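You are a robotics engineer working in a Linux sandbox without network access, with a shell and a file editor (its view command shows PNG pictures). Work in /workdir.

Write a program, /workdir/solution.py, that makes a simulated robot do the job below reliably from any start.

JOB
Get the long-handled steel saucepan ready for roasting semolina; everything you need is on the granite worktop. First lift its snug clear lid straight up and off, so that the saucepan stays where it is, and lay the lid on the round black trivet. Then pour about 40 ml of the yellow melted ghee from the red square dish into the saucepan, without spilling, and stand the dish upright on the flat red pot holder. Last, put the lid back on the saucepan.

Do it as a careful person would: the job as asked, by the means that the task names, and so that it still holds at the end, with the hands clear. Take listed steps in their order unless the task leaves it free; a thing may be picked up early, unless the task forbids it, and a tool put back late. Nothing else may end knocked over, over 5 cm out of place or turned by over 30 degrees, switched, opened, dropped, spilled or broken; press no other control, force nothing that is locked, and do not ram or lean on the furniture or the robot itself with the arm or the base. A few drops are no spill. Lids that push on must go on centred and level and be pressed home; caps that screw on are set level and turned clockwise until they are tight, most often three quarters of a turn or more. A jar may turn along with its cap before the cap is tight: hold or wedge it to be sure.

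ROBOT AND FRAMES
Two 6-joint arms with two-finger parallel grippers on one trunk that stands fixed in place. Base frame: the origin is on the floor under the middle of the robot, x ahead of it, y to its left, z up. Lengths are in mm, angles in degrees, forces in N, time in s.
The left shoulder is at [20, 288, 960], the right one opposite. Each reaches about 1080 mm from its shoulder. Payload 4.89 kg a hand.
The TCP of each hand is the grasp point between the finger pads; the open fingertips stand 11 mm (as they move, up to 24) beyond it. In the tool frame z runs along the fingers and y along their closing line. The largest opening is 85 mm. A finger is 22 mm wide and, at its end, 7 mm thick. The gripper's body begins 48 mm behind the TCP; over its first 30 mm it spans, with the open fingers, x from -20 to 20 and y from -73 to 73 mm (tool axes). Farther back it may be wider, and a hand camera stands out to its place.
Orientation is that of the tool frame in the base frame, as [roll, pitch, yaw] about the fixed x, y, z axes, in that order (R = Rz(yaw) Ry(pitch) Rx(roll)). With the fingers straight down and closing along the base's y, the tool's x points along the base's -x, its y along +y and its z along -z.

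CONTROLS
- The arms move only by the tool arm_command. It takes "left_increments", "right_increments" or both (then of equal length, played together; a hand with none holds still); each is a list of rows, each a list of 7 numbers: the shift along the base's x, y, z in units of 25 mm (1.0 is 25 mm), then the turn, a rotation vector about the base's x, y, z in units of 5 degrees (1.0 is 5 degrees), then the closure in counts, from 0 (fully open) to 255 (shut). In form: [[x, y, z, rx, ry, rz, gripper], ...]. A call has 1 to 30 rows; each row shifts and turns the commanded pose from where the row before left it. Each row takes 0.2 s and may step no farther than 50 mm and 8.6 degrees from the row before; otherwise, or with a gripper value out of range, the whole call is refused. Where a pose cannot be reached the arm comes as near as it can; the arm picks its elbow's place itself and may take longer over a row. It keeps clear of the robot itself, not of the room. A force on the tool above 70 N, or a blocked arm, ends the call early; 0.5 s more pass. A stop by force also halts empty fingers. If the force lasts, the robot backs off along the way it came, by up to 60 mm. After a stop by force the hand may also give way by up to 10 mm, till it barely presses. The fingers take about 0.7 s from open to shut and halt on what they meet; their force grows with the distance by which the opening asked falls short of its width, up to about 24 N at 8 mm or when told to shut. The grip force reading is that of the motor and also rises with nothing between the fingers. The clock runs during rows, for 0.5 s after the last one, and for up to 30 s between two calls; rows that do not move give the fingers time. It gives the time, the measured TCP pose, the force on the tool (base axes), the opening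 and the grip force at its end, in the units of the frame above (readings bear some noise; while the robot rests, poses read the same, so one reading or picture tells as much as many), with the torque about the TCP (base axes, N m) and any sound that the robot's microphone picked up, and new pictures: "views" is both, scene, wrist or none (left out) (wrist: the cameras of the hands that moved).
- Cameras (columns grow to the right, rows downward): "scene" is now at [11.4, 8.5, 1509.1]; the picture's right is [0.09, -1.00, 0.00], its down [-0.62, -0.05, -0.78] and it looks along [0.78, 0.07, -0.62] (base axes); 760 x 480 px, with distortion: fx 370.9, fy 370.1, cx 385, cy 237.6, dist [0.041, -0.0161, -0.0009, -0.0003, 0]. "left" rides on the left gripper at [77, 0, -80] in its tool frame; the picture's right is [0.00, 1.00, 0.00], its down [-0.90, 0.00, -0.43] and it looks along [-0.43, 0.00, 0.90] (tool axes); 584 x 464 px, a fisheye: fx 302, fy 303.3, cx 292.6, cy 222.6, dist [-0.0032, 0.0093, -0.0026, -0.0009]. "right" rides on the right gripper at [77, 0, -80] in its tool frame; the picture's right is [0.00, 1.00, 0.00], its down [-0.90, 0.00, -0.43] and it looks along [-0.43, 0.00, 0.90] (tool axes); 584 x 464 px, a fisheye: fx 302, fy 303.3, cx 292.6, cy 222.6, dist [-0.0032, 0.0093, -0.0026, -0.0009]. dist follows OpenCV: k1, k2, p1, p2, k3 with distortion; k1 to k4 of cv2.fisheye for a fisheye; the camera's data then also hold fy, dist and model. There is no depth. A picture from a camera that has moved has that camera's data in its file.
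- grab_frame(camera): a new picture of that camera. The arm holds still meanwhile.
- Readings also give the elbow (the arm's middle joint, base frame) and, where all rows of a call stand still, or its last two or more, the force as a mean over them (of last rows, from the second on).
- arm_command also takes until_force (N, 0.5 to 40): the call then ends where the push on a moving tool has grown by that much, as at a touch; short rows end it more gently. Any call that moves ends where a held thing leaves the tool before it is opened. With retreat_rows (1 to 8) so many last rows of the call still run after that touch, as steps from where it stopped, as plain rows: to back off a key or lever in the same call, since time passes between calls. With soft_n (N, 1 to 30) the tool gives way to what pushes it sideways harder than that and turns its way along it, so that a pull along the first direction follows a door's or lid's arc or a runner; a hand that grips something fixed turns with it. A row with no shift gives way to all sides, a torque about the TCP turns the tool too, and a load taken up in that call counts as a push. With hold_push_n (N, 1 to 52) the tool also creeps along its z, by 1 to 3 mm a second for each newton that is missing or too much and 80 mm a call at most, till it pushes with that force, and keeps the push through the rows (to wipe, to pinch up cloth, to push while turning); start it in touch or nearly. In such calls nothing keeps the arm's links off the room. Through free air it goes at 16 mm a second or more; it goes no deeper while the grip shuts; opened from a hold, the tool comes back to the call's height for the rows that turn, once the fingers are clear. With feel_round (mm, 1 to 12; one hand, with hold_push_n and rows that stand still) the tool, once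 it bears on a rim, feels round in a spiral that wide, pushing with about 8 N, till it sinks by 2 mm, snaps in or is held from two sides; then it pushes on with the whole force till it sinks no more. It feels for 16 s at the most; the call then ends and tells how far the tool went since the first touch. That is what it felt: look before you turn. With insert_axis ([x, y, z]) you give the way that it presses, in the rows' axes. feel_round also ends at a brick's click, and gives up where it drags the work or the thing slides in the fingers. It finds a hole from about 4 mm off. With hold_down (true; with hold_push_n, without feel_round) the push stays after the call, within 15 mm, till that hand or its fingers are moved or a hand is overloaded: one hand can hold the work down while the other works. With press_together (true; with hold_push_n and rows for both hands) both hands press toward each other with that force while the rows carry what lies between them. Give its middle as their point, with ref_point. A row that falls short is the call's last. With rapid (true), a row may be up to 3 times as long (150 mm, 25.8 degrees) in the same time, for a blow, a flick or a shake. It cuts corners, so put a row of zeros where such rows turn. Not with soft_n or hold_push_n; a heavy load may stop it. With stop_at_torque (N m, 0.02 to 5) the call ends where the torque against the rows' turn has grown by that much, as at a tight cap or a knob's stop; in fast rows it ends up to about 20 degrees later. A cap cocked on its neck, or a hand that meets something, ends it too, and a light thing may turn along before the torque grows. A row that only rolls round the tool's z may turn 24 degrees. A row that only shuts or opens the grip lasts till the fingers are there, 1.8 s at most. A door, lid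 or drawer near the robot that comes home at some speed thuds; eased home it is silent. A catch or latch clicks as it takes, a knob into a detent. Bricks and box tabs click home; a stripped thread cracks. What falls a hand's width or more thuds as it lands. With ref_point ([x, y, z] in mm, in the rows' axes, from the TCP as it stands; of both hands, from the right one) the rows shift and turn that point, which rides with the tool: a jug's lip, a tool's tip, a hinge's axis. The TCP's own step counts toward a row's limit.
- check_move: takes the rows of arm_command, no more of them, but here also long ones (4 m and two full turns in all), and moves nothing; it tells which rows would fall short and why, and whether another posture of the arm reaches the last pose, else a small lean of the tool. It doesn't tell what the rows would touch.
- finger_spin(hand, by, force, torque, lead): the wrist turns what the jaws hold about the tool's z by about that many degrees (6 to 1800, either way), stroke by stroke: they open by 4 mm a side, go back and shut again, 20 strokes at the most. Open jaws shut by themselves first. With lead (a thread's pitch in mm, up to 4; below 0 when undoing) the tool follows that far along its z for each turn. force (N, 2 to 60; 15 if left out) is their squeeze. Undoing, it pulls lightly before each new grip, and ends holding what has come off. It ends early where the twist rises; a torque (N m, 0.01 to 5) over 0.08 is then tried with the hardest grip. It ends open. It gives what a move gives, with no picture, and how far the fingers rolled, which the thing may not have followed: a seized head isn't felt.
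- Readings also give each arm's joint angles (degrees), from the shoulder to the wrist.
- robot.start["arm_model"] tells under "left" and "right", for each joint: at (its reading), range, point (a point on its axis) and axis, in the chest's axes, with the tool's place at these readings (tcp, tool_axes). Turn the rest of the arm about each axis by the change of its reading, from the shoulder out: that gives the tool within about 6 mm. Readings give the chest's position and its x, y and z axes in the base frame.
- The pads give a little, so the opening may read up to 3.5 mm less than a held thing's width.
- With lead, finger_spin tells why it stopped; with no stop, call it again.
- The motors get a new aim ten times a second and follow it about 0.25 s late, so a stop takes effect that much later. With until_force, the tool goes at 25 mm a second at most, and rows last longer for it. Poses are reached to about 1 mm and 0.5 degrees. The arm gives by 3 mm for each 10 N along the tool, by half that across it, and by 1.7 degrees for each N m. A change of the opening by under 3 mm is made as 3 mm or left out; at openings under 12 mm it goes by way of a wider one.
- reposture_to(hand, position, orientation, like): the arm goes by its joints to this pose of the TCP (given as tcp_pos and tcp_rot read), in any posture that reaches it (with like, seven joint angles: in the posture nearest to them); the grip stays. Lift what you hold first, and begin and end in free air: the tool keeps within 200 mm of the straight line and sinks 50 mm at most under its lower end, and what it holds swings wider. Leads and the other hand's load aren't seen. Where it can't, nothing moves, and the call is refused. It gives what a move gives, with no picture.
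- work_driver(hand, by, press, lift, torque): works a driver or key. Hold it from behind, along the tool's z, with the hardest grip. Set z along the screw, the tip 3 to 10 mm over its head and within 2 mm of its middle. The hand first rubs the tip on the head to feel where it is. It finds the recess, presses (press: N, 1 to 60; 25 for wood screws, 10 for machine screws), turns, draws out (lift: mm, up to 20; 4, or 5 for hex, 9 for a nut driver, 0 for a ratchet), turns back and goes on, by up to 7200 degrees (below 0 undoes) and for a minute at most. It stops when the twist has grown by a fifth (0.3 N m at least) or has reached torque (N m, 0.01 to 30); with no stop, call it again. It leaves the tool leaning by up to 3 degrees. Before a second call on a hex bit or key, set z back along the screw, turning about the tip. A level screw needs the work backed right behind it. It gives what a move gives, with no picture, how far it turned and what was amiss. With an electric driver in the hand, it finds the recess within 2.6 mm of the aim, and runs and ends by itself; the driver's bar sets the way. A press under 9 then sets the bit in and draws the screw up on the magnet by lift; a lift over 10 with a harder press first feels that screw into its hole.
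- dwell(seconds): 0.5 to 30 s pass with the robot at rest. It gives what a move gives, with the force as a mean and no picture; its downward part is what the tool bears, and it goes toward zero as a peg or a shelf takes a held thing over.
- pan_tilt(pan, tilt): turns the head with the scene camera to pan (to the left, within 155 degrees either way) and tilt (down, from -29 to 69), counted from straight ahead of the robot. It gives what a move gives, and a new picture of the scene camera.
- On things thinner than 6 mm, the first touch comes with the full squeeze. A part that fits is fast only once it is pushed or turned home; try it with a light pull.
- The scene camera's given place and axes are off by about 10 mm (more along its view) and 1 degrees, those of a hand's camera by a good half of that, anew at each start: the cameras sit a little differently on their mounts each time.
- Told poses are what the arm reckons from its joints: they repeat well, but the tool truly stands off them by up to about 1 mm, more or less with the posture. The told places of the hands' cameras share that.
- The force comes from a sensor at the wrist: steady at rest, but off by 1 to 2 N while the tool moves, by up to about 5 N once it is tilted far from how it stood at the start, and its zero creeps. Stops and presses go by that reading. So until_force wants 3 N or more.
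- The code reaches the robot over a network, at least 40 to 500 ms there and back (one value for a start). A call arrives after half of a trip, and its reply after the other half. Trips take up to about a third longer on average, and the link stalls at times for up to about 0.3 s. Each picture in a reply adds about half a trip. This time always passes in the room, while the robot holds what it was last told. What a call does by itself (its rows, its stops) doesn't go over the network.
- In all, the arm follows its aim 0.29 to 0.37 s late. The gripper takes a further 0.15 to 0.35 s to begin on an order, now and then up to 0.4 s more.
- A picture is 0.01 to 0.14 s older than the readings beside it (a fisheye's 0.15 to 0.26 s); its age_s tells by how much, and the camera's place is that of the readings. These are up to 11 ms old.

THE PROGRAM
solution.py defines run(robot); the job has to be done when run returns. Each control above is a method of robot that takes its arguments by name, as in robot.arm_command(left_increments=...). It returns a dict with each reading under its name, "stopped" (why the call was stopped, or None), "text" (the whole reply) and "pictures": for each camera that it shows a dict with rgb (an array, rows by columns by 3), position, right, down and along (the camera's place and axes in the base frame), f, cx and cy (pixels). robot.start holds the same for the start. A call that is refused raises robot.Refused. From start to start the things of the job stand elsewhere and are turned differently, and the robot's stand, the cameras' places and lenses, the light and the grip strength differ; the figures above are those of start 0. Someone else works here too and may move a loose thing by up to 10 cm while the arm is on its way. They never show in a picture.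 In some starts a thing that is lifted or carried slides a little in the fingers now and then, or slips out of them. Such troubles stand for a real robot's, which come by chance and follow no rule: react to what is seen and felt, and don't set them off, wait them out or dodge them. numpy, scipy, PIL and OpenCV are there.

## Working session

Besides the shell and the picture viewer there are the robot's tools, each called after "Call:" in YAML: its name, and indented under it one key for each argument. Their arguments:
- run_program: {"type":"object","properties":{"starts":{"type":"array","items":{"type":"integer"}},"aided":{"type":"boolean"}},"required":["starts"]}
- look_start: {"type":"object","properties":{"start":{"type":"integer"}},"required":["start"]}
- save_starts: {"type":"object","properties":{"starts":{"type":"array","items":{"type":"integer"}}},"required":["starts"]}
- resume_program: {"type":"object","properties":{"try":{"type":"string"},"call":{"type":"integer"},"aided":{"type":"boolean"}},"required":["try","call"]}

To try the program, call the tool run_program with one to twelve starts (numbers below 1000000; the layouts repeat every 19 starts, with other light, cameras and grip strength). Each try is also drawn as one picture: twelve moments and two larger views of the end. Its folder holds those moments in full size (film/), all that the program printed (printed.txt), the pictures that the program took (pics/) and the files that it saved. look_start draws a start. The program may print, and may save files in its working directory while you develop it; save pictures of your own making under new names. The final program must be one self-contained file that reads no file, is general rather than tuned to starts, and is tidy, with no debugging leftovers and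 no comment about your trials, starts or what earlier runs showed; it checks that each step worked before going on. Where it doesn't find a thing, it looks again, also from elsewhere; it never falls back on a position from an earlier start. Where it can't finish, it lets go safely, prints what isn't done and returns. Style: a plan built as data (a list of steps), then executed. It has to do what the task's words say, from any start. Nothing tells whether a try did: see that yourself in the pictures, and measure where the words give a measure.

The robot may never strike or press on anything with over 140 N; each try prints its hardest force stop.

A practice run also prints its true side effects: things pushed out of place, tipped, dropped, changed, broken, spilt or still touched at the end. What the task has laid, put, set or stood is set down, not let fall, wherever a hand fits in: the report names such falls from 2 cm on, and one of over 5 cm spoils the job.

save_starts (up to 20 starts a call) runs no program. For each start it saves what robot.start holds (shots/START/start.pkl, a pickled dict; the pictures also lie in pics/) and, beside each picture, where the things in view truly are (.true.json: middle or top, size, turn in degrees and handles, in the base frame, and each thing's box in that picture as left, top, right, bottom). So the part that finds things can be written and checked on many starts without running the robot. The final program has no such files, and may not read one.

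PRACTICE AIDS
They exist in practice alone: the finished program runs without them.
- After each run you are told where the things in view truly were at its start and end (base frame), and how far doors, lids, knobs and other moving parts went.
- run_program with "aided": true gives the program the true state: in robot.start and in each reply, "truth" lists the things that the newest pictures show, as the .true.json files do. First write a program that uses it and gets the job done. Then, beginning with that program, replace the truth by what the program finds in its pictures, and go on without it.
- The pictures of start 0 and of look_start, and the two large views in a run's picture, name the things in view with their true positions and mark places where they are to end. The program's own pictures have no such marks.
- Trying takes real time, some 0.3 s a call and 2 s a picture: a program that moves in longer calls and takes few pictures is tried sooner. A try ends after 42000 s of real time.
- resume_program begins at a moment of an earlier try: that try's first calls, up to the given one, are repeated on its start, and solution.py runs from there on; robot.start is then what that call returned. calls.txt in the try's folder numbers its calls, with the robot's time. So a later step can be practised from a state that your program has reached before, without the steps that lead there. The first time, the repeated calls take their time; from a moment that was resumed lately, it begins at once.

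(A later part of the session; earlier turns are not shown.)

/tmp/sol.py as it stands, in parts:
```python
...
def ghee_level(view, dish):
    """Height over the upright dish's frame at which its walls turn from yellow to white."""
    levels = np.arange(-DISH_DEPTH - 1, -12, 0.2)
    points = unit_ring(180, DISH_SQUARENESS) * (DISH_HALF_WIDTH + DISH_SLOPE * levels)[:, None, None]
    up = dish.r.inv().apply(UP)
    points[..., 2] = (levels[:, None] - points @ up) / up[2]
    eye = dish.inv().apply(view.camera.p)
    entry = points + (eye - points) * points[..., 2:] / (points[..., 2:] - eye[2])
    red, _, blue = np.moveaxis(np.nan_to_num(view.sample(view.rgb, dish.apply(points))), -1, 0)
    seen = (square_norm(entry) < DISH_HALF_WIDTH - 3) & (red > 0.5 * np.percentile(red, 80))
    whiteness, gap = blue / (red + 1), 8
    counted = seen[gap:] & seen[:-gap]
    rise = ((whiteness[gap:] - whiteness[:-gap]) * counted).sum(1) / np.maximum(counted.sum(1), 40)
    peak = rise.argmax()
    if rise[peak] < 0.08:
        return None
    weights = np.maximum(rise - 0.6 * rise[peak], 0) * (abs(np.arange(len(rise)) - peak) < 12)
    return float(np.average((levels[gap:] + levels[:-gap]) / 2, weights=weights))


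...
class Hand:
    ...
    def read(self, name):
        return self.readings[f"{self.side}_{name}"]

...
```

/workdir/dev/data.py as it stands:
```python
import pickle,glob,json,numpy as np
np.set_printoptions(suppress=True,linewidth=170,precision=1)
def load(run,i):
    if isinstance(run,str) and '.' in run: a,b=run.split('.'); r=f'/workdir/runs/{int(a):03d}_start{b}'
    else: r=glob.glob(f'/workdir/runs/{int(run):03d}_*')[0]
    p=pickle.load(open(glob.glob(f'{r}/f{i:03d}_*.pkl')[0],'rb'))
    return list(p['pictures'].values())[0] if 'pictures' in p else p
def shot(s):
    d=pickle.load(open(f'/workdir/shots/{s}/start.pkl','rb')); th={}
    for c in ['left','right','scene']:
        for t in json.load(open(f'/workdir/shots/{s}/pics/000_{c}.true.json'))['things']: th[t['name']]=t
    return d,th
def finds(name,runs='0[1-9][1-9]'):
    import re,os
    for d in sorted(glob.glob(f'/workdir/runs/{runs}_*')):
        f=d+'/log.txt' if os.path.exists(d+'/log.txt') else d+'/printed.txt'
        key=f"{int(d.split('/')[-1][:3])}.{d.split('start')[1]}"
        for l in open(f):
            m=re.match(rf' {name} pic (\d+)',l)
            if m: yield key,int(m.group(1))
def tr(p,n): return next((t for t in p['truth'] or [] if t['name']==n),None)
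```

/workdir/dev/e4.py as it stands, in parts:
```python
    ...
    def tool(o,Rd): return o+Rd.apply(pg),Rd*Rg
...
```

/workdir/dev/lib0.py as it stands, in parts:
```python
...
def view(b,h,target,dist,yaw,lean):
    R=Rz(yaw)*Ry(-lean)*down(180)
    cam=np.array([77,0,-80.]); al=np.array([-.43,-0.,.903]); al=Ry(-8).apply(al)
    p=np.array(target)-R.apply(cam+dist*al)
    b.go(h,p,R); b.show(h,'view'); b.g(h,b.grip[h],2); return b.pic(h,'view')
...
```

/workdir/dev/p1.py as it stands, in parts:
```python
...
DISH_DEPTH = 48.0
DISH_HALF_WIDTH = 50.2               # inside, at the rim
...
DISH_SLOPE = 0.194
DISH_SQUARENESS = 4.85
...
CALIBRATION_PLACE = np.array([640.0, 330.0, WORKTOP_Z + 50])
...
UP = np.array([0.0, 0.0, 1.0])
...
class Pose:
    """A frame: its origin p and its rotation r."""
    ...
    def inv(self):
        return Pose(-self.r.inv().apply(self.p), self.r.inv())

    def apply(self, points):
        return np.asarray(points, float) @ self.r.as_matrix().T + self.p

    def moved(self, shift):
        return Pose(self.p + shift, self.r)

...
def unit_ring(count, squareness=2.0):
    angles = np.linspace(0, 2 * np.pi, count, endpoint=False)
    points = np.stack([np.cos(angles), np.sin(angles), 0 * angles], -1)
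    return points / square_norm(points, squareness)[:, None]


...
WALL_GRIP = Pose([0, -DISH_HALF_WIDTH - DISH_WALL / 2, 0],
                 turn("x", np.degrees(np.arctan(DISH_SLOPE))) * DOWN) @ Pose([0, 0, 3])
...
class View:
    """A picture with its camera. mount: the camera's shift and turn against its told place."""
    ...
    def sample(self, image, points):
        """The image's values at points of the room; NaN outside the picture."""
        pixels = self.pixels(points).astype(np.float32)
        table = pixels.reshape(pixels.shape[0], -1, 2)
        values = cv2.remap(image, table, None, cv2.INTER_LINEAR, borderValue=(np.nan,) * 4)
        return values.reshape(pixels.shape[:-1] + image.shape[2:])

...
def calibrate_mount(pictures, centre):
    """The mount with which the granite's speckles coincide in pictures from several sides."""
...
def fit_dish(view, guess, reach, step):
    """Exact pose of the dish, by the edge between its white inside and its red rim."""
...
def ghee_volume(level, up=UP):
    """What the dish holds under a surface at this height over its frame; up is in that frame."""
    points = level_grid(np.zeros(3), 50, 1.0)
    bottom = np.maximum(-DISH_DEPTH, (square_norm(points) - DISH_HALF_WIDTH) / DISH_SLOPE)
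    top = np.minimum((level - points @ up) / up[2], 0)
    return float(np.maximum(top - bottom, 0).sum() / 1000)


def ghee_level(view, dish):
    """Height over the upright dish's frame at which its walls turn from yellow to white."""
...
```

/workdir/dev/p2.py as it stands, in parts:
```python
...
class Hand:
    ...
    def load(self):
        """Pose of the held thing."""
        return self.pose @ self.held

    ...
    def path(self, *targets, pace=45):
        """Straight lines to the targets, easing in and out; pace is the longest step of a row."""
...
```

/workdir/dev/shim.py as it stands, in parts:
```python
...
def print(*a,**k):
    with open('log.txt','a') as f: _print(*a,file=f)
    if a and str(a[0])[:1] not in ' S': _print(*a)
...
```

Call:
run_program:
  starts: [300,301,302,303,304,305,306,307,308,309]
  aided: true

```text
start 300: the program ran to its end; ended at 121 s after 41 calls; force stops 0; side effects: spilled 42 ml or g; ghee dish is still touched; something was spilt; picture: runs/018_start300/film.png
truly, at the start (base frame, mm): saucepan lid middle [700.0, 50.0, 1015.0], turned -90.0 degrees; trivet middle [716.0, 542.0, 909.0], turned 99.0 degrees; red square dish middle [661.0, -297.0, 926.0], turned -93.0 degrees; saucepan middle [700.0, -33.0, 949.0], turned -90.0 degrees; pot holder middle [790.0, -528.0, 906.0], turned 82.0 degrees
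truly, at the end (base frame, mm): saucepan lid middle [700.0, 50.0, 1015.0], turned -90.0 degrees; trivet middle [716.0, 542.0, 909.0], turned 99.0 degrees; red square dish middle [638.0, -441.0, 1036.0], turned -90.0 degrees; saucepan middle [700.0, -33.0, 949.0], turned -90.0 degrees; pot holder middle [790.0, -528.0, 906.0], turned 82.0 degrees; simmer burner knob middle [888.0, -681.0, 928.0], turned to 0.0 degrees (shut 0.0, open 170.0); top baking unit drawer middle [787.0, -310.0, 779.0], slid to 0.0 (shut 0.0, open 475.0)
truly, parts that move: top baking unit drawer slides from 0 (shut) to 475 (open) mm: 0 at the start, 0 to 0 on the way, 0 at the end; simmer burner knob turns from 0 (shut) to 170 (open) degrees: 0 at the start, 0 to 0 on the way, 0 at the end; second baking unit drawer slides from 0 (shut) to 475 (open) mm: 0 at the start, 0 to 0 on the way, 0 at the end
Done, with 41 ml of ghee poured.

start 301: the program ran to its end; ended at 124 s after 41 calls; force stops 0; side effects: spilled 44 ml or g; ghee dish is still touched; something was spilt; picture: runs/018_start301/film.png
truly, at the start (base frame, mm): saucepan lid middle [664.0, 10.0, 1015.0], turned 98.0 degrees; trivet middle [598.0, 477.0, 909.0], turned -73.0 degrees; red square dish middle [656.0, -185.0, 926.0], turned -84.0 degrees; saucepan middle [652.0, 92.0, 949.0], turned 98.0 degrees; pot holder middle [610.0, -434.0, 906.0], turned -107.0 degrees
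truly, at the end (base frame, mm): saucepan lid middle [664.0, 10.0, 1015.0], turned 98.0 degrees; trivet middle [598.0, 477.0, 909.0], turned -73.0 degrees; red square dish middle [639.0, -442.0, 1034.0], turned -90.0 degrees; saucepan middle [652.0, 92.0, 949.0], turned 98.0 degrees; pot holder middle [610.0, -434.0, 906.0], turned -107.0 degrees; simmer burner knob middle [838.0, -631.0, 928.0], turned to 0.0 degrees (shut 0.0, open 170.0); top baking unit drawer middle [737.0, -260.0, 779.0], slid to 0.0 (shut 0.0, open 475.0); power burner knob middle [838.0, -843.0, 928.0], turned to 0.0 degrees (shut 0.0, open 170.0)
truly, parts that move: top baking unit drawer slides from 0 (shut) to 475 (open) mm: 0 at the start, 0 to 0 on the way, 0 at the end; simmer burner knob turns from 0 (shut) to 170 (open) degrees: 0 at the start, 0 to 0 on the way, 0 at the end; second baking unit drawer slides from 0 (shut) to 475 (open) mm: 0 at the start, 0 to 0 on the way, 0 at the end; power burner knob turns from 0 (shut) to 170 (open) degrees: 0 at the start, 0 to 0 on the way, 0 at the end
Done, with 42 ml of ghee poured.

start 302: the program ran to its end; ended at 120 s after 41 calls; force stops 0; side effects: spilled 43 ml or g; ghee dish is still touched; something was spilt; picture: runs/018_start302/film.png
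truly, at the start (base frame, mm): saucepan lid middle [698.0, 131.0, 1015.0], turned -97.0 degrees; trivet middle [828.0, 582.0, 909.0], turned 167.0 degrees; red square dish middle [719.0, -223.0, 926.0], turned -130.0 degrees; saucepan middle [688.0, 48.0, 949.0], turned -97.0 degrees; pot holder middle [848.0, -458.0, 906.0], turned -67.0 degrees
truly, at the end (base frame, mm): saucepan lid middle [698.0, 131.0, 1015.0], turned -97.0 degrees; trivet middle [828.0, 582.0, 909.0], turned 167.0 degrees; red square dish middle [638.0, -440.0, 1035.0], turned -90.0 degrees; saucepan middle [688.0, 48.0, 949.0], turned -97.0 degrees; pot holder middle [848.0, -458.0, 906.0], turned -67.0 degrees; simmer burner knob middle [888.0, -631.0, 928.0], turned to 0.0 degrees (shut 0.0, open 170.0); top baking unit drawer middle [787.0, -260.0, 779.0], slid to 0.0 (shut 0.0, open 475.0); power burner knob middle [888.0, -843.0, 928.0], turned to 0.0 degrees (shut 0.0, open 170.0)
truly, parts that move: top baking unit drawer slides from 0 (shut) to 475 (open) mm: 0 at the start, 0 to 0 on the way, 0 at the end; simmer burner knob turns from 0 (shut) to 170 (open) degrees: 0 at the start, 0 to 0 on the way, 0 at the end; second baking unit drawer slides from 0 (shut) to 475 (open) mm: 0 at the start, 0 to 0 on the way, 0 at the end; power burner knob turns from 0 (shut) to 170 (open) degrees: 0 at the start, 0 to 0 on the way, 0 at the end
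Done, with 41 ml of ghee poured.

start 303: the program ran to its end; ended at 114 s after 41 calls; force stops 0; side effects: spilled 43 ml or g; ghee dish is still touched; something was spilt; picture: runs/018_start303/film.png
truly, at the start (base frame, mm): saucepan lid middle [700.0, 100.0, 1015.0], turned -90.0 degrees; trivet middle [687.0, 507.0, 909.0], turned 114.0 degrees; red square dish middle [699.0, -241.0, 926.0], turned -179.0 degrees; saucepan middle [700.0, 17.0, 949.0], turned -90.0 degrees; pot holder middle [837.0, -493.0, 906.0], turned 92.0 degrees
truly, at the end (base frame, mm): saucepan lid middle [700.0, 100.0, 1015.0], turned -90.0 degrees; trivet middle [687.0, 507.0, 909.0], turned 114.0 degrees; red square dish middle [640.0, -441.0, 1034.0], turned 180.0 degrees; saucepan middle [700.0, 17.0, 949.0], turned -90.0 degrees; pot holder middle [837.0, -493.0, 906.0], turned 92.0 degrees; simmer burner knob middle [888.0, -631.0, 928.0], turned to 0.0 degrees (shut 0.0, open 170.0); top baking unit drawer middle [787.0, -260.0, 779.0], slid to 0.0 (shut 0.0, open 475.0); power burner knob middle [888.0, -843.0, 928.0], turned to 0.0 degrees (shut 0.0, open 170.0)
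truly, parts that move: top baking unit drawer slides from 0 (shut) to 475 (open) mm: 0 at the start, 0 to 0 on the way, 0 at the end; simmer burner knob turns from 0 (shut) to 170 (open) degrees: 0 at the start, 0 to 0 on the way, 0 at the end; second baking unit drawer slides from 0 (shut) to 475 (open) mm: 0 at the start, 0 to 0 on the way, 0 at the end; power burner knob turns from 0 (shut) to 170 (open) degrees: 0 at the start, 0 to 0 on the way, 0 at the end
Done, with 41 ml of ghee poured.

start 304: the program ran to its end; ended at 111 s after 41 calls; force stops 0; side effects: spilled 41 ml or g; ghee dish is still touched; something was spilt; picture: runs/018_start304/film.png
truly, at the start (base frame, mm): saucepan lid middle [650.0, 100.0, 1015.0], turned -90.0 degrees; trivet middle [582.0, 545.0, 909.0], turned 79.0 degrees; red square dish middle [577.0, -387.0, 926.0], turned 157.0 degrees; saucepan middle [650.0, 17.0, 949.0], turned -90.0 degrees; pot holder middle [792.0, -469.0, 906.0], turned -7.0 degrees
truly, at the end (base frame, mm): saucepan lid middle [650.0, 100.0, 1015.0], turned -90.0 degrees; trivet middle [582.0, 545.0, 909.0], turned 79.0 degrees; red square dish middle [639.0, -442.0, 1034.0], turned -180.0 degrees; saucepan middle [650.0, 17.0, 949.0], turned -90.0 degrees; pot holder middle [792.0, -469.0, 906.0], turned -7.0 degrees; simmer burner knob middle [838.0, -631.0, 928.0], turned to 0.0 degrees (shut 0.0, open 170.0); top baking unit drawer middle [737.0, -260.0, 779.0], slid to 0.0 (shut 0.0, open 475.0); power burner knob middle [838.0, -843.0, 928.0], turned to 0.0 degrees (shut 0.0, open 170.0); measuring jug middle [1070.0, -435.0, 972.0], turned 150.0 degrees
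truly, parts that move: top baking unit drawer slides from 0 (shut) to 475 (open) mm: 0 at the start, 0 to 0 on the way, 0 at the end; simmer burner knob turns from 0 (shut) to 170 (open) degrees: 0 at the start, 0 to 0 on the way, 0 at the end; second baking unit drawer slides from 0 (shut) to 475 (open) mm: 0 at the start, 0 to 0 on the way, 0 at the end; power burner knob turns from 0 (shut) to 170 (open) degrees: 0 at the start, 0 to 0 on the way, 0 at the end
Done, with 40 ml of ghee poured.

start 305: the program ran to its end; ended at 119 s after 43 calls; force stops 0; side effects: spilled 42 ml or g; ghee dish is still touched; something was spilt; picture: runs/018_start305/film.png
truly, at the start (base frame, mm): saucepan lid middle [657.0, 266.0, 1015.0], turned -103.0 degrees; trivet middle [718.0, 561.0, 909.0], turned -175.0 degrees; red square dish middle [649.0, -296.0, 926.0], turned 103.0 degrees; saucepan middle [638.0, 185.0, 949.0], turned -103.0 degrees; pot holder middle [764.0, -493.0, 906.0], turned 10.0 degrees
truly, at the end (base frame, mm): saucepan lid middle [657.0, 266.0, 1015.0], turned -103.0 degrees; trivet middle [718.0, 561.0, 909.0], turned -175.0 degrees; red square dish middle [639.0, -439.0, 1033.0], turned 90.0 degrees; saucepan middle [638.0, 185.0, 949.0], turned -103.0 degrees; pot holder middle [764.0, -493.0, 906.0], turned 10.0 degrees; simmer burner knob middle [888.0, -681.0, 928.0], turned to 0.0 degrees (shut 0.0, open 170.0); top baking unit drawer middle [787.0, -310.0, 779.0], slid to 0.0 (shut 0.0, open 475.0)
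truly, parts that move: top baking unit drawer slides from 0 (shut) to 475 (open) mm: 0 at the start, 0 to 0 on the way, 0 at the end; simmer burner knob turns from 0 (shut) to 170 (open) degrees: 0 at the start, 0 to 0 on the way, 0 at the end; second baking unit drawer slides from 0 (shut) to 475 (open) mm: 0 at the start, 0 to 0 on the way, 0 at the end
Done, with 40 ml of ghee poured.

start 306: the program ran to its end; ended at 123 s after 44 calls; force stops 0; side effects: spilled 43 ml or g; ghee dish is still touched; something was spilt; picture: runs/018_start306/film.png
truly, at the start (base frame, mm): saucepan lid middle [700.0, 100.0, 1015.0], turned -90.0 degrees; trivet middle [668.0, 360.0, 909.0], turned -173.0 degrees; red square dish middle [657.0, -245.0, 926.0], turned 94.0 degrees; saucepan middle [700.0, 17.0, 949.0], turned -90.0 degrees; pot holder middle [684.0, -488.0, 906.0], turned 25.0 degrees
truly, at the end (base frame, mm): saucepan lid middle [700.0, 100.0, 1015.0], turned -90.0 degrees; trivet middle [668.0, 360.0, 909.0], turned -173.0 degrees; red square dish middle [639.0, -442.0, 1033.0], turned 91.0 degrees; saucepan middle [700.0, 17.0, 949.0], turned -90.0 degrees; pot holder middle [684.0, -488.0, 906.0], turned 25.0 degrees; simmer burner knob middle [888.0, -631.0, 928.0], turned to 0.0 degrees (shut 0.0, open 170.0); top baking unit drawer middle [787.0, -260.0, 779.0], slid to 0.0 (shut 0.0, open 475.0); power burner knob middle [888.0, -843.0, 928.0], turned to 0.0 degrees (shut 0.0, open 170.0)
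truly, parts that move: top baking unit drawer slides from 0 (shut) to 475 (open) mm: 0 at the start, 0 to 0 on the way, 0 at the end; simmer burner knob turns from 0 (shut) to 170 (open) degrees: 0 at the start, 0 to 0 on the way, 0 at the end; second baking unit drawer slides from 0 (shut) to 475 (open) mm: 0 at the start, 0 to 0 on the way, 0 at the end; power burner knob turns from 0 (shut) to 170 (open) degrees: 0 at the start, 0 to 0 on the way, 0 at the end
Done, with 43 ml of ghee poured.

start 307: the program ran to its end; ended at 123 s after 43 calls; force stops 0; side effects: spilled 43 ml or g; ghee dish is still touched; something was spilt; picture: runs/018_start307/film.png
truly, at the start (base frame, mm): saucepan lid middle [577.0, 143.0, 1015.0], turned -100.0 degrees; trivet middle [765.0, 566.0, 909.0], turned -168.0 degrees; red square dish middle [617.0, -234.0, 926.0], turned -76.0 degrees; saucepan middle [563.0, 61.0, 949.0], turned -100.0 degrees; pot holder middle [540.0, -474.0, 906.0], turned -5.0 degrees
truly, at the end (base frame, mm): saucepan lid middle [577.0, 143.0, 1015.0], turned -100.0 degrees; trivet middle [765.0, 566.0, 909.0], turned -168.0 degrees; red square dish middle [640.0, -441.0, 1035.0], turned -90.0 degrees; saucepan middle [563.0, 61.0, 949.0], turned -100.0 degrees; pot holder middle [540.0, -474.0, 906.0], turned -5.0 degrees; simmer burner knob middle [788.0, -631.0, 928.0], turned to 0.0 degrees (shut 0.0, open 170.0); top baking unit drawer middle [687.0, -260.0, 779.0], slid to 0.0 (shut 0.0, open 475.0); measuring jug middle [1020.0, -435.0, 972.0], turned 150.0 degrees; power burner knob middle [788.0, -843.0, 928.0], turned to 0.0 degrees (shut 0.0, open 170.0); power burner cap middle [952.0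, -747.0, 907.0], turned -90.0 degrees; small blue bowl middle [800.0, 380.0, 926.0], turned -90.0 degrees
truly, parts that move: simmer burner knob turns from 0 (shut) to 170 (open) degrees: 0 at the start, 0 to 0 on the way, 0 at the end; top baking unit drawer slides from 0 (shut) to 475 (open) mm: 0 at the start, 0 to 0 on the way, 0 at the end; second baking unit drawer slides from 0 (shut) to 475 (open) mm: 0 at the start, 0 to 0 on the way, 0 at the end; power burner knob turns from 0 (shut) to 170 (open) degrees: 0 at the start, 0 to 0 on the way, 0 at the end
Done, with 49 ml of ghee poured.

start 308: the program ran to its end; ended at 111 s after 41 calls; force stops 0; side effects: spilled 42 ml or g; ghee dish is still touched; something was spilt; picture: runs/018_start308/film.png
truly, at the start (base frame, mm): saucepan lid middle [650.0, 150.0, 1015.0], turned -90.0 degrees; trivet middle [590.0, 429.0, 909.0], turned 90.0 degrees; red square dish middle [612.0, -196.0, 926.0], turned 164.0 degrees; saucepan middle [650.0, 67.0, 949.0], turned -90.0 degrees; pot holder middle [592.0, -441.0, 906.0], turned -167.0 degrees
truly, at the end (base frame, mm): saucepan lid middle [650.0, 150.0, 1015.0], turned -90.0 degrees; trivet middle [590.0, 429.0, 909.0], turned 90.0 degrees; red square dish middle [640.0, -440.0, 1035.0], turned -180.0 degrees; saucepan middle [650.0, 67.0, 949.0], turned -90.0 degrees; pot holder middle [592.0, -441.0, 906.0], turned -167.0 degrees; simmer burner knob middle [838.0, -581.0, 928.0], turned to 0.0 degrees (shut 0.0, open 170.0); power burner knob middle [838.0, -793.0, 928.0], turned to 0.0 degrees (shut 0.0, open 170.0); top baking unit drawer middle [737.0, -210.0, 779.0], slid to 0.0 (shut 0.0, open 475.0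); power burner cap middle [1002.0, -697.0, 907.0], turned -90.0 degrees
truly, parts that move: top baking unit drawer slides from 0 (shut) to 475 (open) mm: 0 at the start, 0 to 0 on the way, 0 at the end; simmer burner knob turns from 0 (shut) to 170 (open) degrees: 0 at the start, 0 to 0 on the way, 0 at the end; second baking unit drawer slides from 0 (shut) to 475 (open) mm: 0 at the start, 0 to 0 on the way, 0 at the end; power burner knob turns from 0 (shut) to 170 (open) degrees: 0 at the start, 0 to 0 on the way, 0 at the end
Done, with 41 ml of ghee poured.

start 309: the program ran to its end; ended at 123 s after 44 calls; force stops 0; side effects: spilled 41 ml or g; ghee dish is still touched; something was spilt; picture: runs/018_start309/film.png
truly, at the start (base frame, mm): saucepan lid middle [590.0, 49.0, 1015.0], turned 94.0 degrees; trivet middle [597.0, 541.0, 909.0], turned 165.0 degrees; red square dish middle [620.0, -150.0, 926.0], turned -90.0 degrees; saucepan middle [584.0, 132.0, 949.0], turned 94.0 degrees; pot holder middle [591.0, -365.0, 906.0], turned 32.0 degrees
truly, at the end (base frame, mm): saucepan lid middle [590.0, 49.0, 1015.0], turned 94.0 degrees; trivet middle [597.0, 541.0, 909.0], turned 165.0 degrees; red square dish middle [641.0, -441.0, 1032.0], turned -90.0 degrees; saucepan middle [584.0, 132.0, 949.0], turned 94.0 degrees; pot holder middle [591.0, -365.0, 906.0], turned 32.0 degrees; simmer burner knob middle [838.0, -581.0, 928.0], turned to 0.0 degrees (shut 0.0, open 170.0); power burner knob middle [838.0, -793.0, 928.0], turned to 0.0 degrees (shut 0.0, open 170.0); top baking unit drawer middle [737.0, -210.0, 779.0], slid to 0.0 (shut 0.0, open 475.0); power burner cap middle [1002.0, -697.0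, 907.0], turned -90.0 degrees
truly, parts that move: top baking unit drawer slides from 0 (shut) to 475 (open) mm: 0 at the start, 0 to 0 on the way, 0 at the end; simmer burner knob turns from 0 (shut) to 170 (open) degrees: 0 at the start, 0 to 0 on the way, 0 at the end; second baking unit drawer slides from 0 (shut) to 475 (open) mm: 0 at the start, 0 to 0 on the way, 0 at the end; power burner knob turns from 0 (shut) to 170 (open) degrees: 0 at the start, 0 to 0 on the way, 0 at the end
Done, with 39 ml of ghee poured.
```

```bash
cd /workdir; cp dev/final_a.py solution.py; grep -H GHEE runs/018_*/log.txt | cut -c1-100
```

```text
runs/018_start300/log.txt: GHEE 85.5 first None tilt None F [0.65, -0.09, -2.54] T [-0.2, 0.12, 0.02
runs/018_start300/log.txt: GHEE 44.3 first 85.45423618206499 tilt 53.77589512283283 F [0.67, 0.31, -
runs/018_start301/log.txt: GHEE 78.2 first None tilt None F [-0.05, -0.37, -2.11] T [-0.11, -0.01, 0
runs/018_start301/log.txt: GHEE 36.4 first 78.22466946110347 tilt 59.072311749183015 F [0.39, -0.18,
runs/018_start302/log.txt: GHEE 85.4 first None tilt None F [0.2, 0.08, -2.37] T [-0.24, -0.01, 0.0]
runs/018_start302/log.txt: GHEE 44.6 first 85.39718271601919 tilt 53.811561910864846 F [0.25, 0.6, -
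runs/018_start303/log.txt: GHEE 87.0 first None tilt None F [0.28, 0.43, -2.59] T [-0.24, 0.08, 0.03
runs/018_start303/log.txt: GHEE 45.7 first 86.99037832327909 tilt 52.82554922214363 F [0.74, 0.66, -
runs/018_start304/log.txt: GHEE 84.9 first None tilt None F [0.56, -0.12, -3.13] T [-0.12, 0.13, 0.0
runs/018_start304/log.txt: GHEE 44.9 first 84.92036722005473 tilt 54.11524072966025 F [0.68, 0.63, -
runs/018_start305/log.txt: GHEE 82.1 first None tilt None F [0.45, -0.22, -2.38] T [-0.11, 0.07, 0.0
runs/018_start305/log.txt: GHEE 42.0 first 82.14916196032806 tilt 55.989765924583615 F [0.61, 0.09, 
runs/018_start306/log.txt: GHEE 83.8 first None tilt None F [-1.08, 0.37, -2.24] T [-0.22, -0.13, -0
runs/018_start306/log.txt: GHEE 40.9 first 83.75114061785366 tilt 54.87847886223437 F [-0.67, 0.79, 
runs/018_start307/log.txt: GHEE 79.1 first None tilt None F [-0.39, 0.27, -3.08] T [-0.2, -0.06, -0.
runs/018_start307/log.txt: GHEE 30.6 first 79.1228670687324 tilt 58.31462005341652 F [-0.25, -0.03, 
runs/018_start308/log.txt: GHEE 86.9 first None tilt None F [1.0, -0.42, -3.67] T [-0.08, 0.1, 0.04]
runs/018_start308/log.txt: GHEE 45.9 first 86.91045950427588 tilt 52.872496923447486 F [1.69, -1.12,
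runs/018_start309/log.txt: GHEE 84.7 first None tilt None F [-0.15, 0.55, -2.84] T [-0.19, -0.05, 0.
runs/018_start309/log.txt: GHEE 45.7 first 84.68001631947334 tilt 54.26831975460703 F [-0.21, 0.21, 
```

```bash
cd /workdir; cat dev/p1.py dev/p2.py > /tmp/sol.py; cat > dev/t34.py <<'EOF'
import sys,glob,json; sys.path[:0]=['/tmp','/workdir/dev']
from sol import *
from data import *
from PIL import Image, ImageDraw
def pic(f):
    p=json.load(open(f)); p['rgb']=np.array(Image.open(f[:-5]+'.png').convert('RGB')); return p
CAM=Pose([77,0,-80],Rotation.from_matrix(np.column_stack([[0,1,0],[-0.902,0,-0.431],[-0.431,0,0.902]])))
def prof(view,dish):
    levels = np.arange(-DISH_DEPTH - 1, -12, 0.2)
    points = unit_ring(180, DISH_SQUARENESS) * (DISH_HALF_WIDTH + DISH_SLOPE * levels)[:, None, None]
    up = dish.r.inv().apply(UP)
    points[..., 2] = (levels[:, None] - points @ up) / up[2]
    return np.nan_to_num(view.sample(view.rgb, dish.apply(points)))
ims=[]
for s,idx in (('1011',[-8,-6,-5,-4]),('1008',[-7,-4,-3,-2])):
    fs=sorted(glob.glob(f'/workdir/runs/017_start{s}/pics/*_right.json')); P=[pic(f) for f in fs[1:]]
    mount=calibrate_mount(P[:4],CALIBRATION_PLACE*[1,-1,1])
    for k in idx:
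        p=P[k]; view=View(p,mount); tool=View(p).camera@CAM.inv()
        dish=fit_dish(view,tool@WALL_GRIP.inv().moved([0,0,3]),[9,4,12,0,10],[1.5,2,1.5,1,2,1]); l=ghee_level(view,dish)
        im=Image.fromarray(p['rgb'][60:400,200:584]); u=Image.fromarray(prof(view,dish)[::-1].astype(np.uint8)).resize((384,185))
        M=Image.new('RGB',(384,525)); M.paste(im,(0,0)); M.paste(u,(0,340)); ImageDraw.Draw(M).text((5,5),f'{s} {k} tilt {dish.tilt:.1f} {l and round(ghee_volume(l),1)}',fill=(0,255,0)); ims.append(np.array(M))
Image.fromarray(np.vstack([np.hstack(ims[:4]),np.hstack(ims[4:])])).save('v.png')
EOF
python dev/t34.py
```

```text
(no output)
```

View /workdir/v.png

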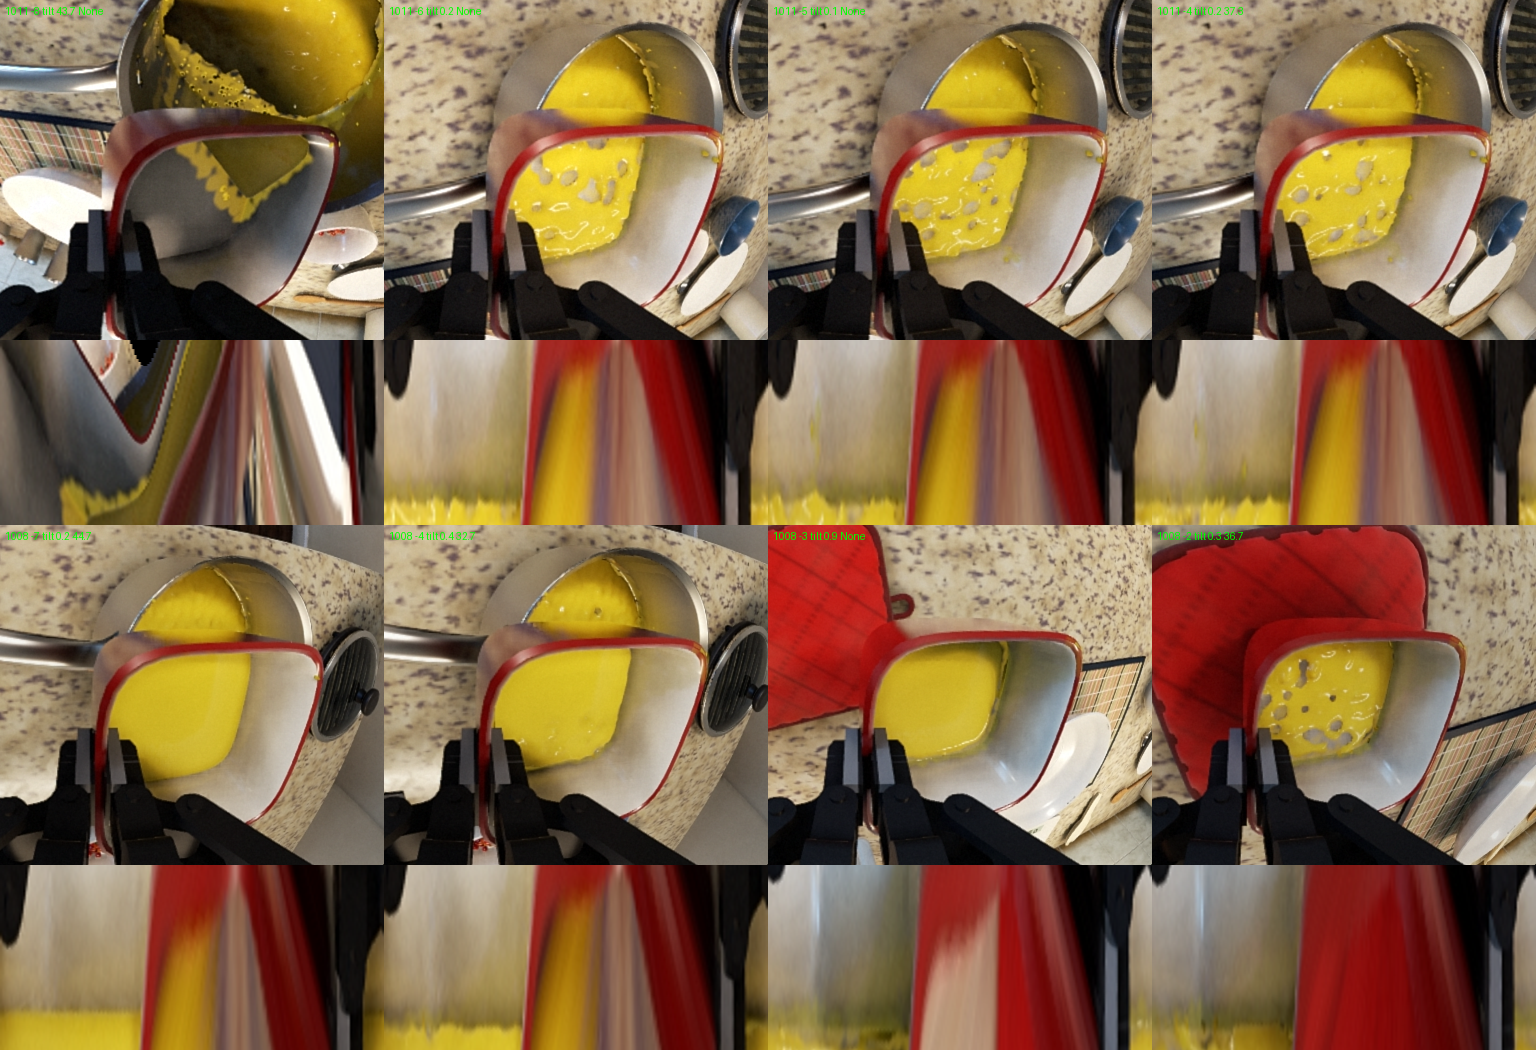

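```bash
cd /workdir; cat > dev/t35.py <<'EOF'
import sys,glob,json,re; sys.path[:0]=['/tmp','/workdir/dev']
src=open('/tmp/sol.py').read()
src=src.replace("    if rise[peak] < 0.08:\n        return None\n","    R.append(rise[peak])\n").replace("blue / (red + 1), 8","blue / (red + 1), GAP")
R=[]; GAP=8; exec(src)
from data import *
from PIL import Image
def pic(f):
    p=json.load(open(f)); p['rgb']=np.array(Image.open(f[:-5]+'.png').convert('RGB')); return p
CAM=Pose([77,0,-80],Rotation.from_matrix(np.column_stack([[0,1,0],[-0.902,0,-0.431],[-0.431,0,0.902]])))
for d in sorted(glob.glob('/workdir/runs/01[478]_*')):
    fs=sorted(glob.glob(d+'/pics/*_right.json')); P=[pic(f) for f in fs[1:]]
    mount=calibrate_mount(P[:4],CALIBRATION_PLACE*[1,-1,1]); out=[]
    for p in P[7:]:
        view=View(p,mount); tool=View(p).camera@CAM.inv()
        if tool.p[2]<1020 or tool.p[2]>1085: continue
        dish=fit_dish(view,tool@WALL_GRIP.inv().moved([0,0,3]),[9,4,12,0,10],[1.5,2,1.5,1,2,1])
        if dish is None or dish.tilt>3: continue
        o=[]
        for GAP in (8,14):
            l=ghee_level(view,dish); o.append(f'{ghee_volume(l):.0f}({R[-1]*100:.0f})')
        out.append('/'.join(o))
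    print(d[-14:].split('/')[-1],'  '.join(out))
EOF
time python dev/t35.py
```

```text
014_start114 87(25)/87(36)  45(12)/44(18)  51(23)/50(35)  46(14)/46(20)
014_start115 87(26)/86(39)  50(17)/50(26)  51(25)/51(36)  49(8)/51(13)
014_start116 82(23)/82(35)  41(11)/40(15)  46(21)/47(33)
014_start117 90(24)/90(36)  55(17)/55(26)  52(24)/53(34)  48(20)/49(32)
014_start118 87(12)/86(19)  34(9)/53(10)
014_start119 84(28)/84(41)  51(19)/51(29)  52(21)/52(32)  40(14)/39(19)
014_start120 75(21)/75(32)  39(15)/39(23)  37(20)/37(30)
014_start121 88(28)/88(41)  57(20)/57(30)  56(20)/56(31)  56(22)/56(33)  41(13)/39(20)  47(18)/48(27)
014_start122 80(23)/80(33)  41(8)/41(12)  39(13)/38(20)
014_start123 86(23)/86(34)  38(11)/41(17)  50(22)/50(33)
014_start124 79(22)/79(34)  40(8)/41(11)
014_start125 81(28)/80(39)  41(11)/41(15)  38(15)/37(23)  47(16)/47(26)
017_start1000 83(24)/82(36)  49(19)/49(30)  49(21)/49(33)  39(11)/38(17)  37(9)/38(16)
017_start1001 89(23)/89(34)  53(19)/53(28)  57(24)/57(37)
017_start1002 80(25)/79(37)  44(18)/44(28)  45(23)/46(35)
017_start1003 88(27)/88(40)  52(21)/52(31)
017_start1004 86(21)/86(32)  51(20)/51(29)  49(21)/49(32)  46(20)/46(30)
017_start1005 84(24)/84(35)  48(18)/48(27)  47(21)/48(32)
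017_start1006 88(24)/88(37)  51(19)/51(30)  52(23)/52(37)
017_start1007 81(27)/81(39)  47(19)/47(28)  46(21)/47(31)  37(11)/37(17)
017_start1008 79(24)/79(36)  45(19)/44(29)  45(21)/44(33)  33(12)/34(18)
017_start1009 86(24)/86(34)  52(19)/51(29)  51(19)/51(28)  50(20)/50(31)
017_start1010 88(25)/88(38)  53(20)/53(30)  50(27)/50(39)
017_start1011 79(23)/79(34)  45(18)/45(27)  45(19)/45(30)  39(8)/43(13)  38(7)/41(13)  37(8)/41(13)  35(10)/36(17)
018_start300 85(32)/85(47)  44(22)/45(33)
018_start301 78(32)/79(47)  36(24)/37(35)
018_start302 85(33)/86(47)  45(22)/45(32)
018_start303 88(35)/88(49)  44(16)/44(27)
018_start304 84(37)/85(51)  45(26)/45(37)
018_start305 82(35)/82(52)  42(23)/42(36)
018_start306 84(34)/84(49)  40(17)/39(28)  41(19)/40(28)
018_start307 79(32)/79(48)  31(14)/31(23)
018_start308 87(36)/87(52)  46(24)/46(35)
018_start309 84(34)/84(50)  45(23)/45(34)  44(24)/44(38)
real	2m33.613s
user	2m40.299s
sys	0m3.962s
```

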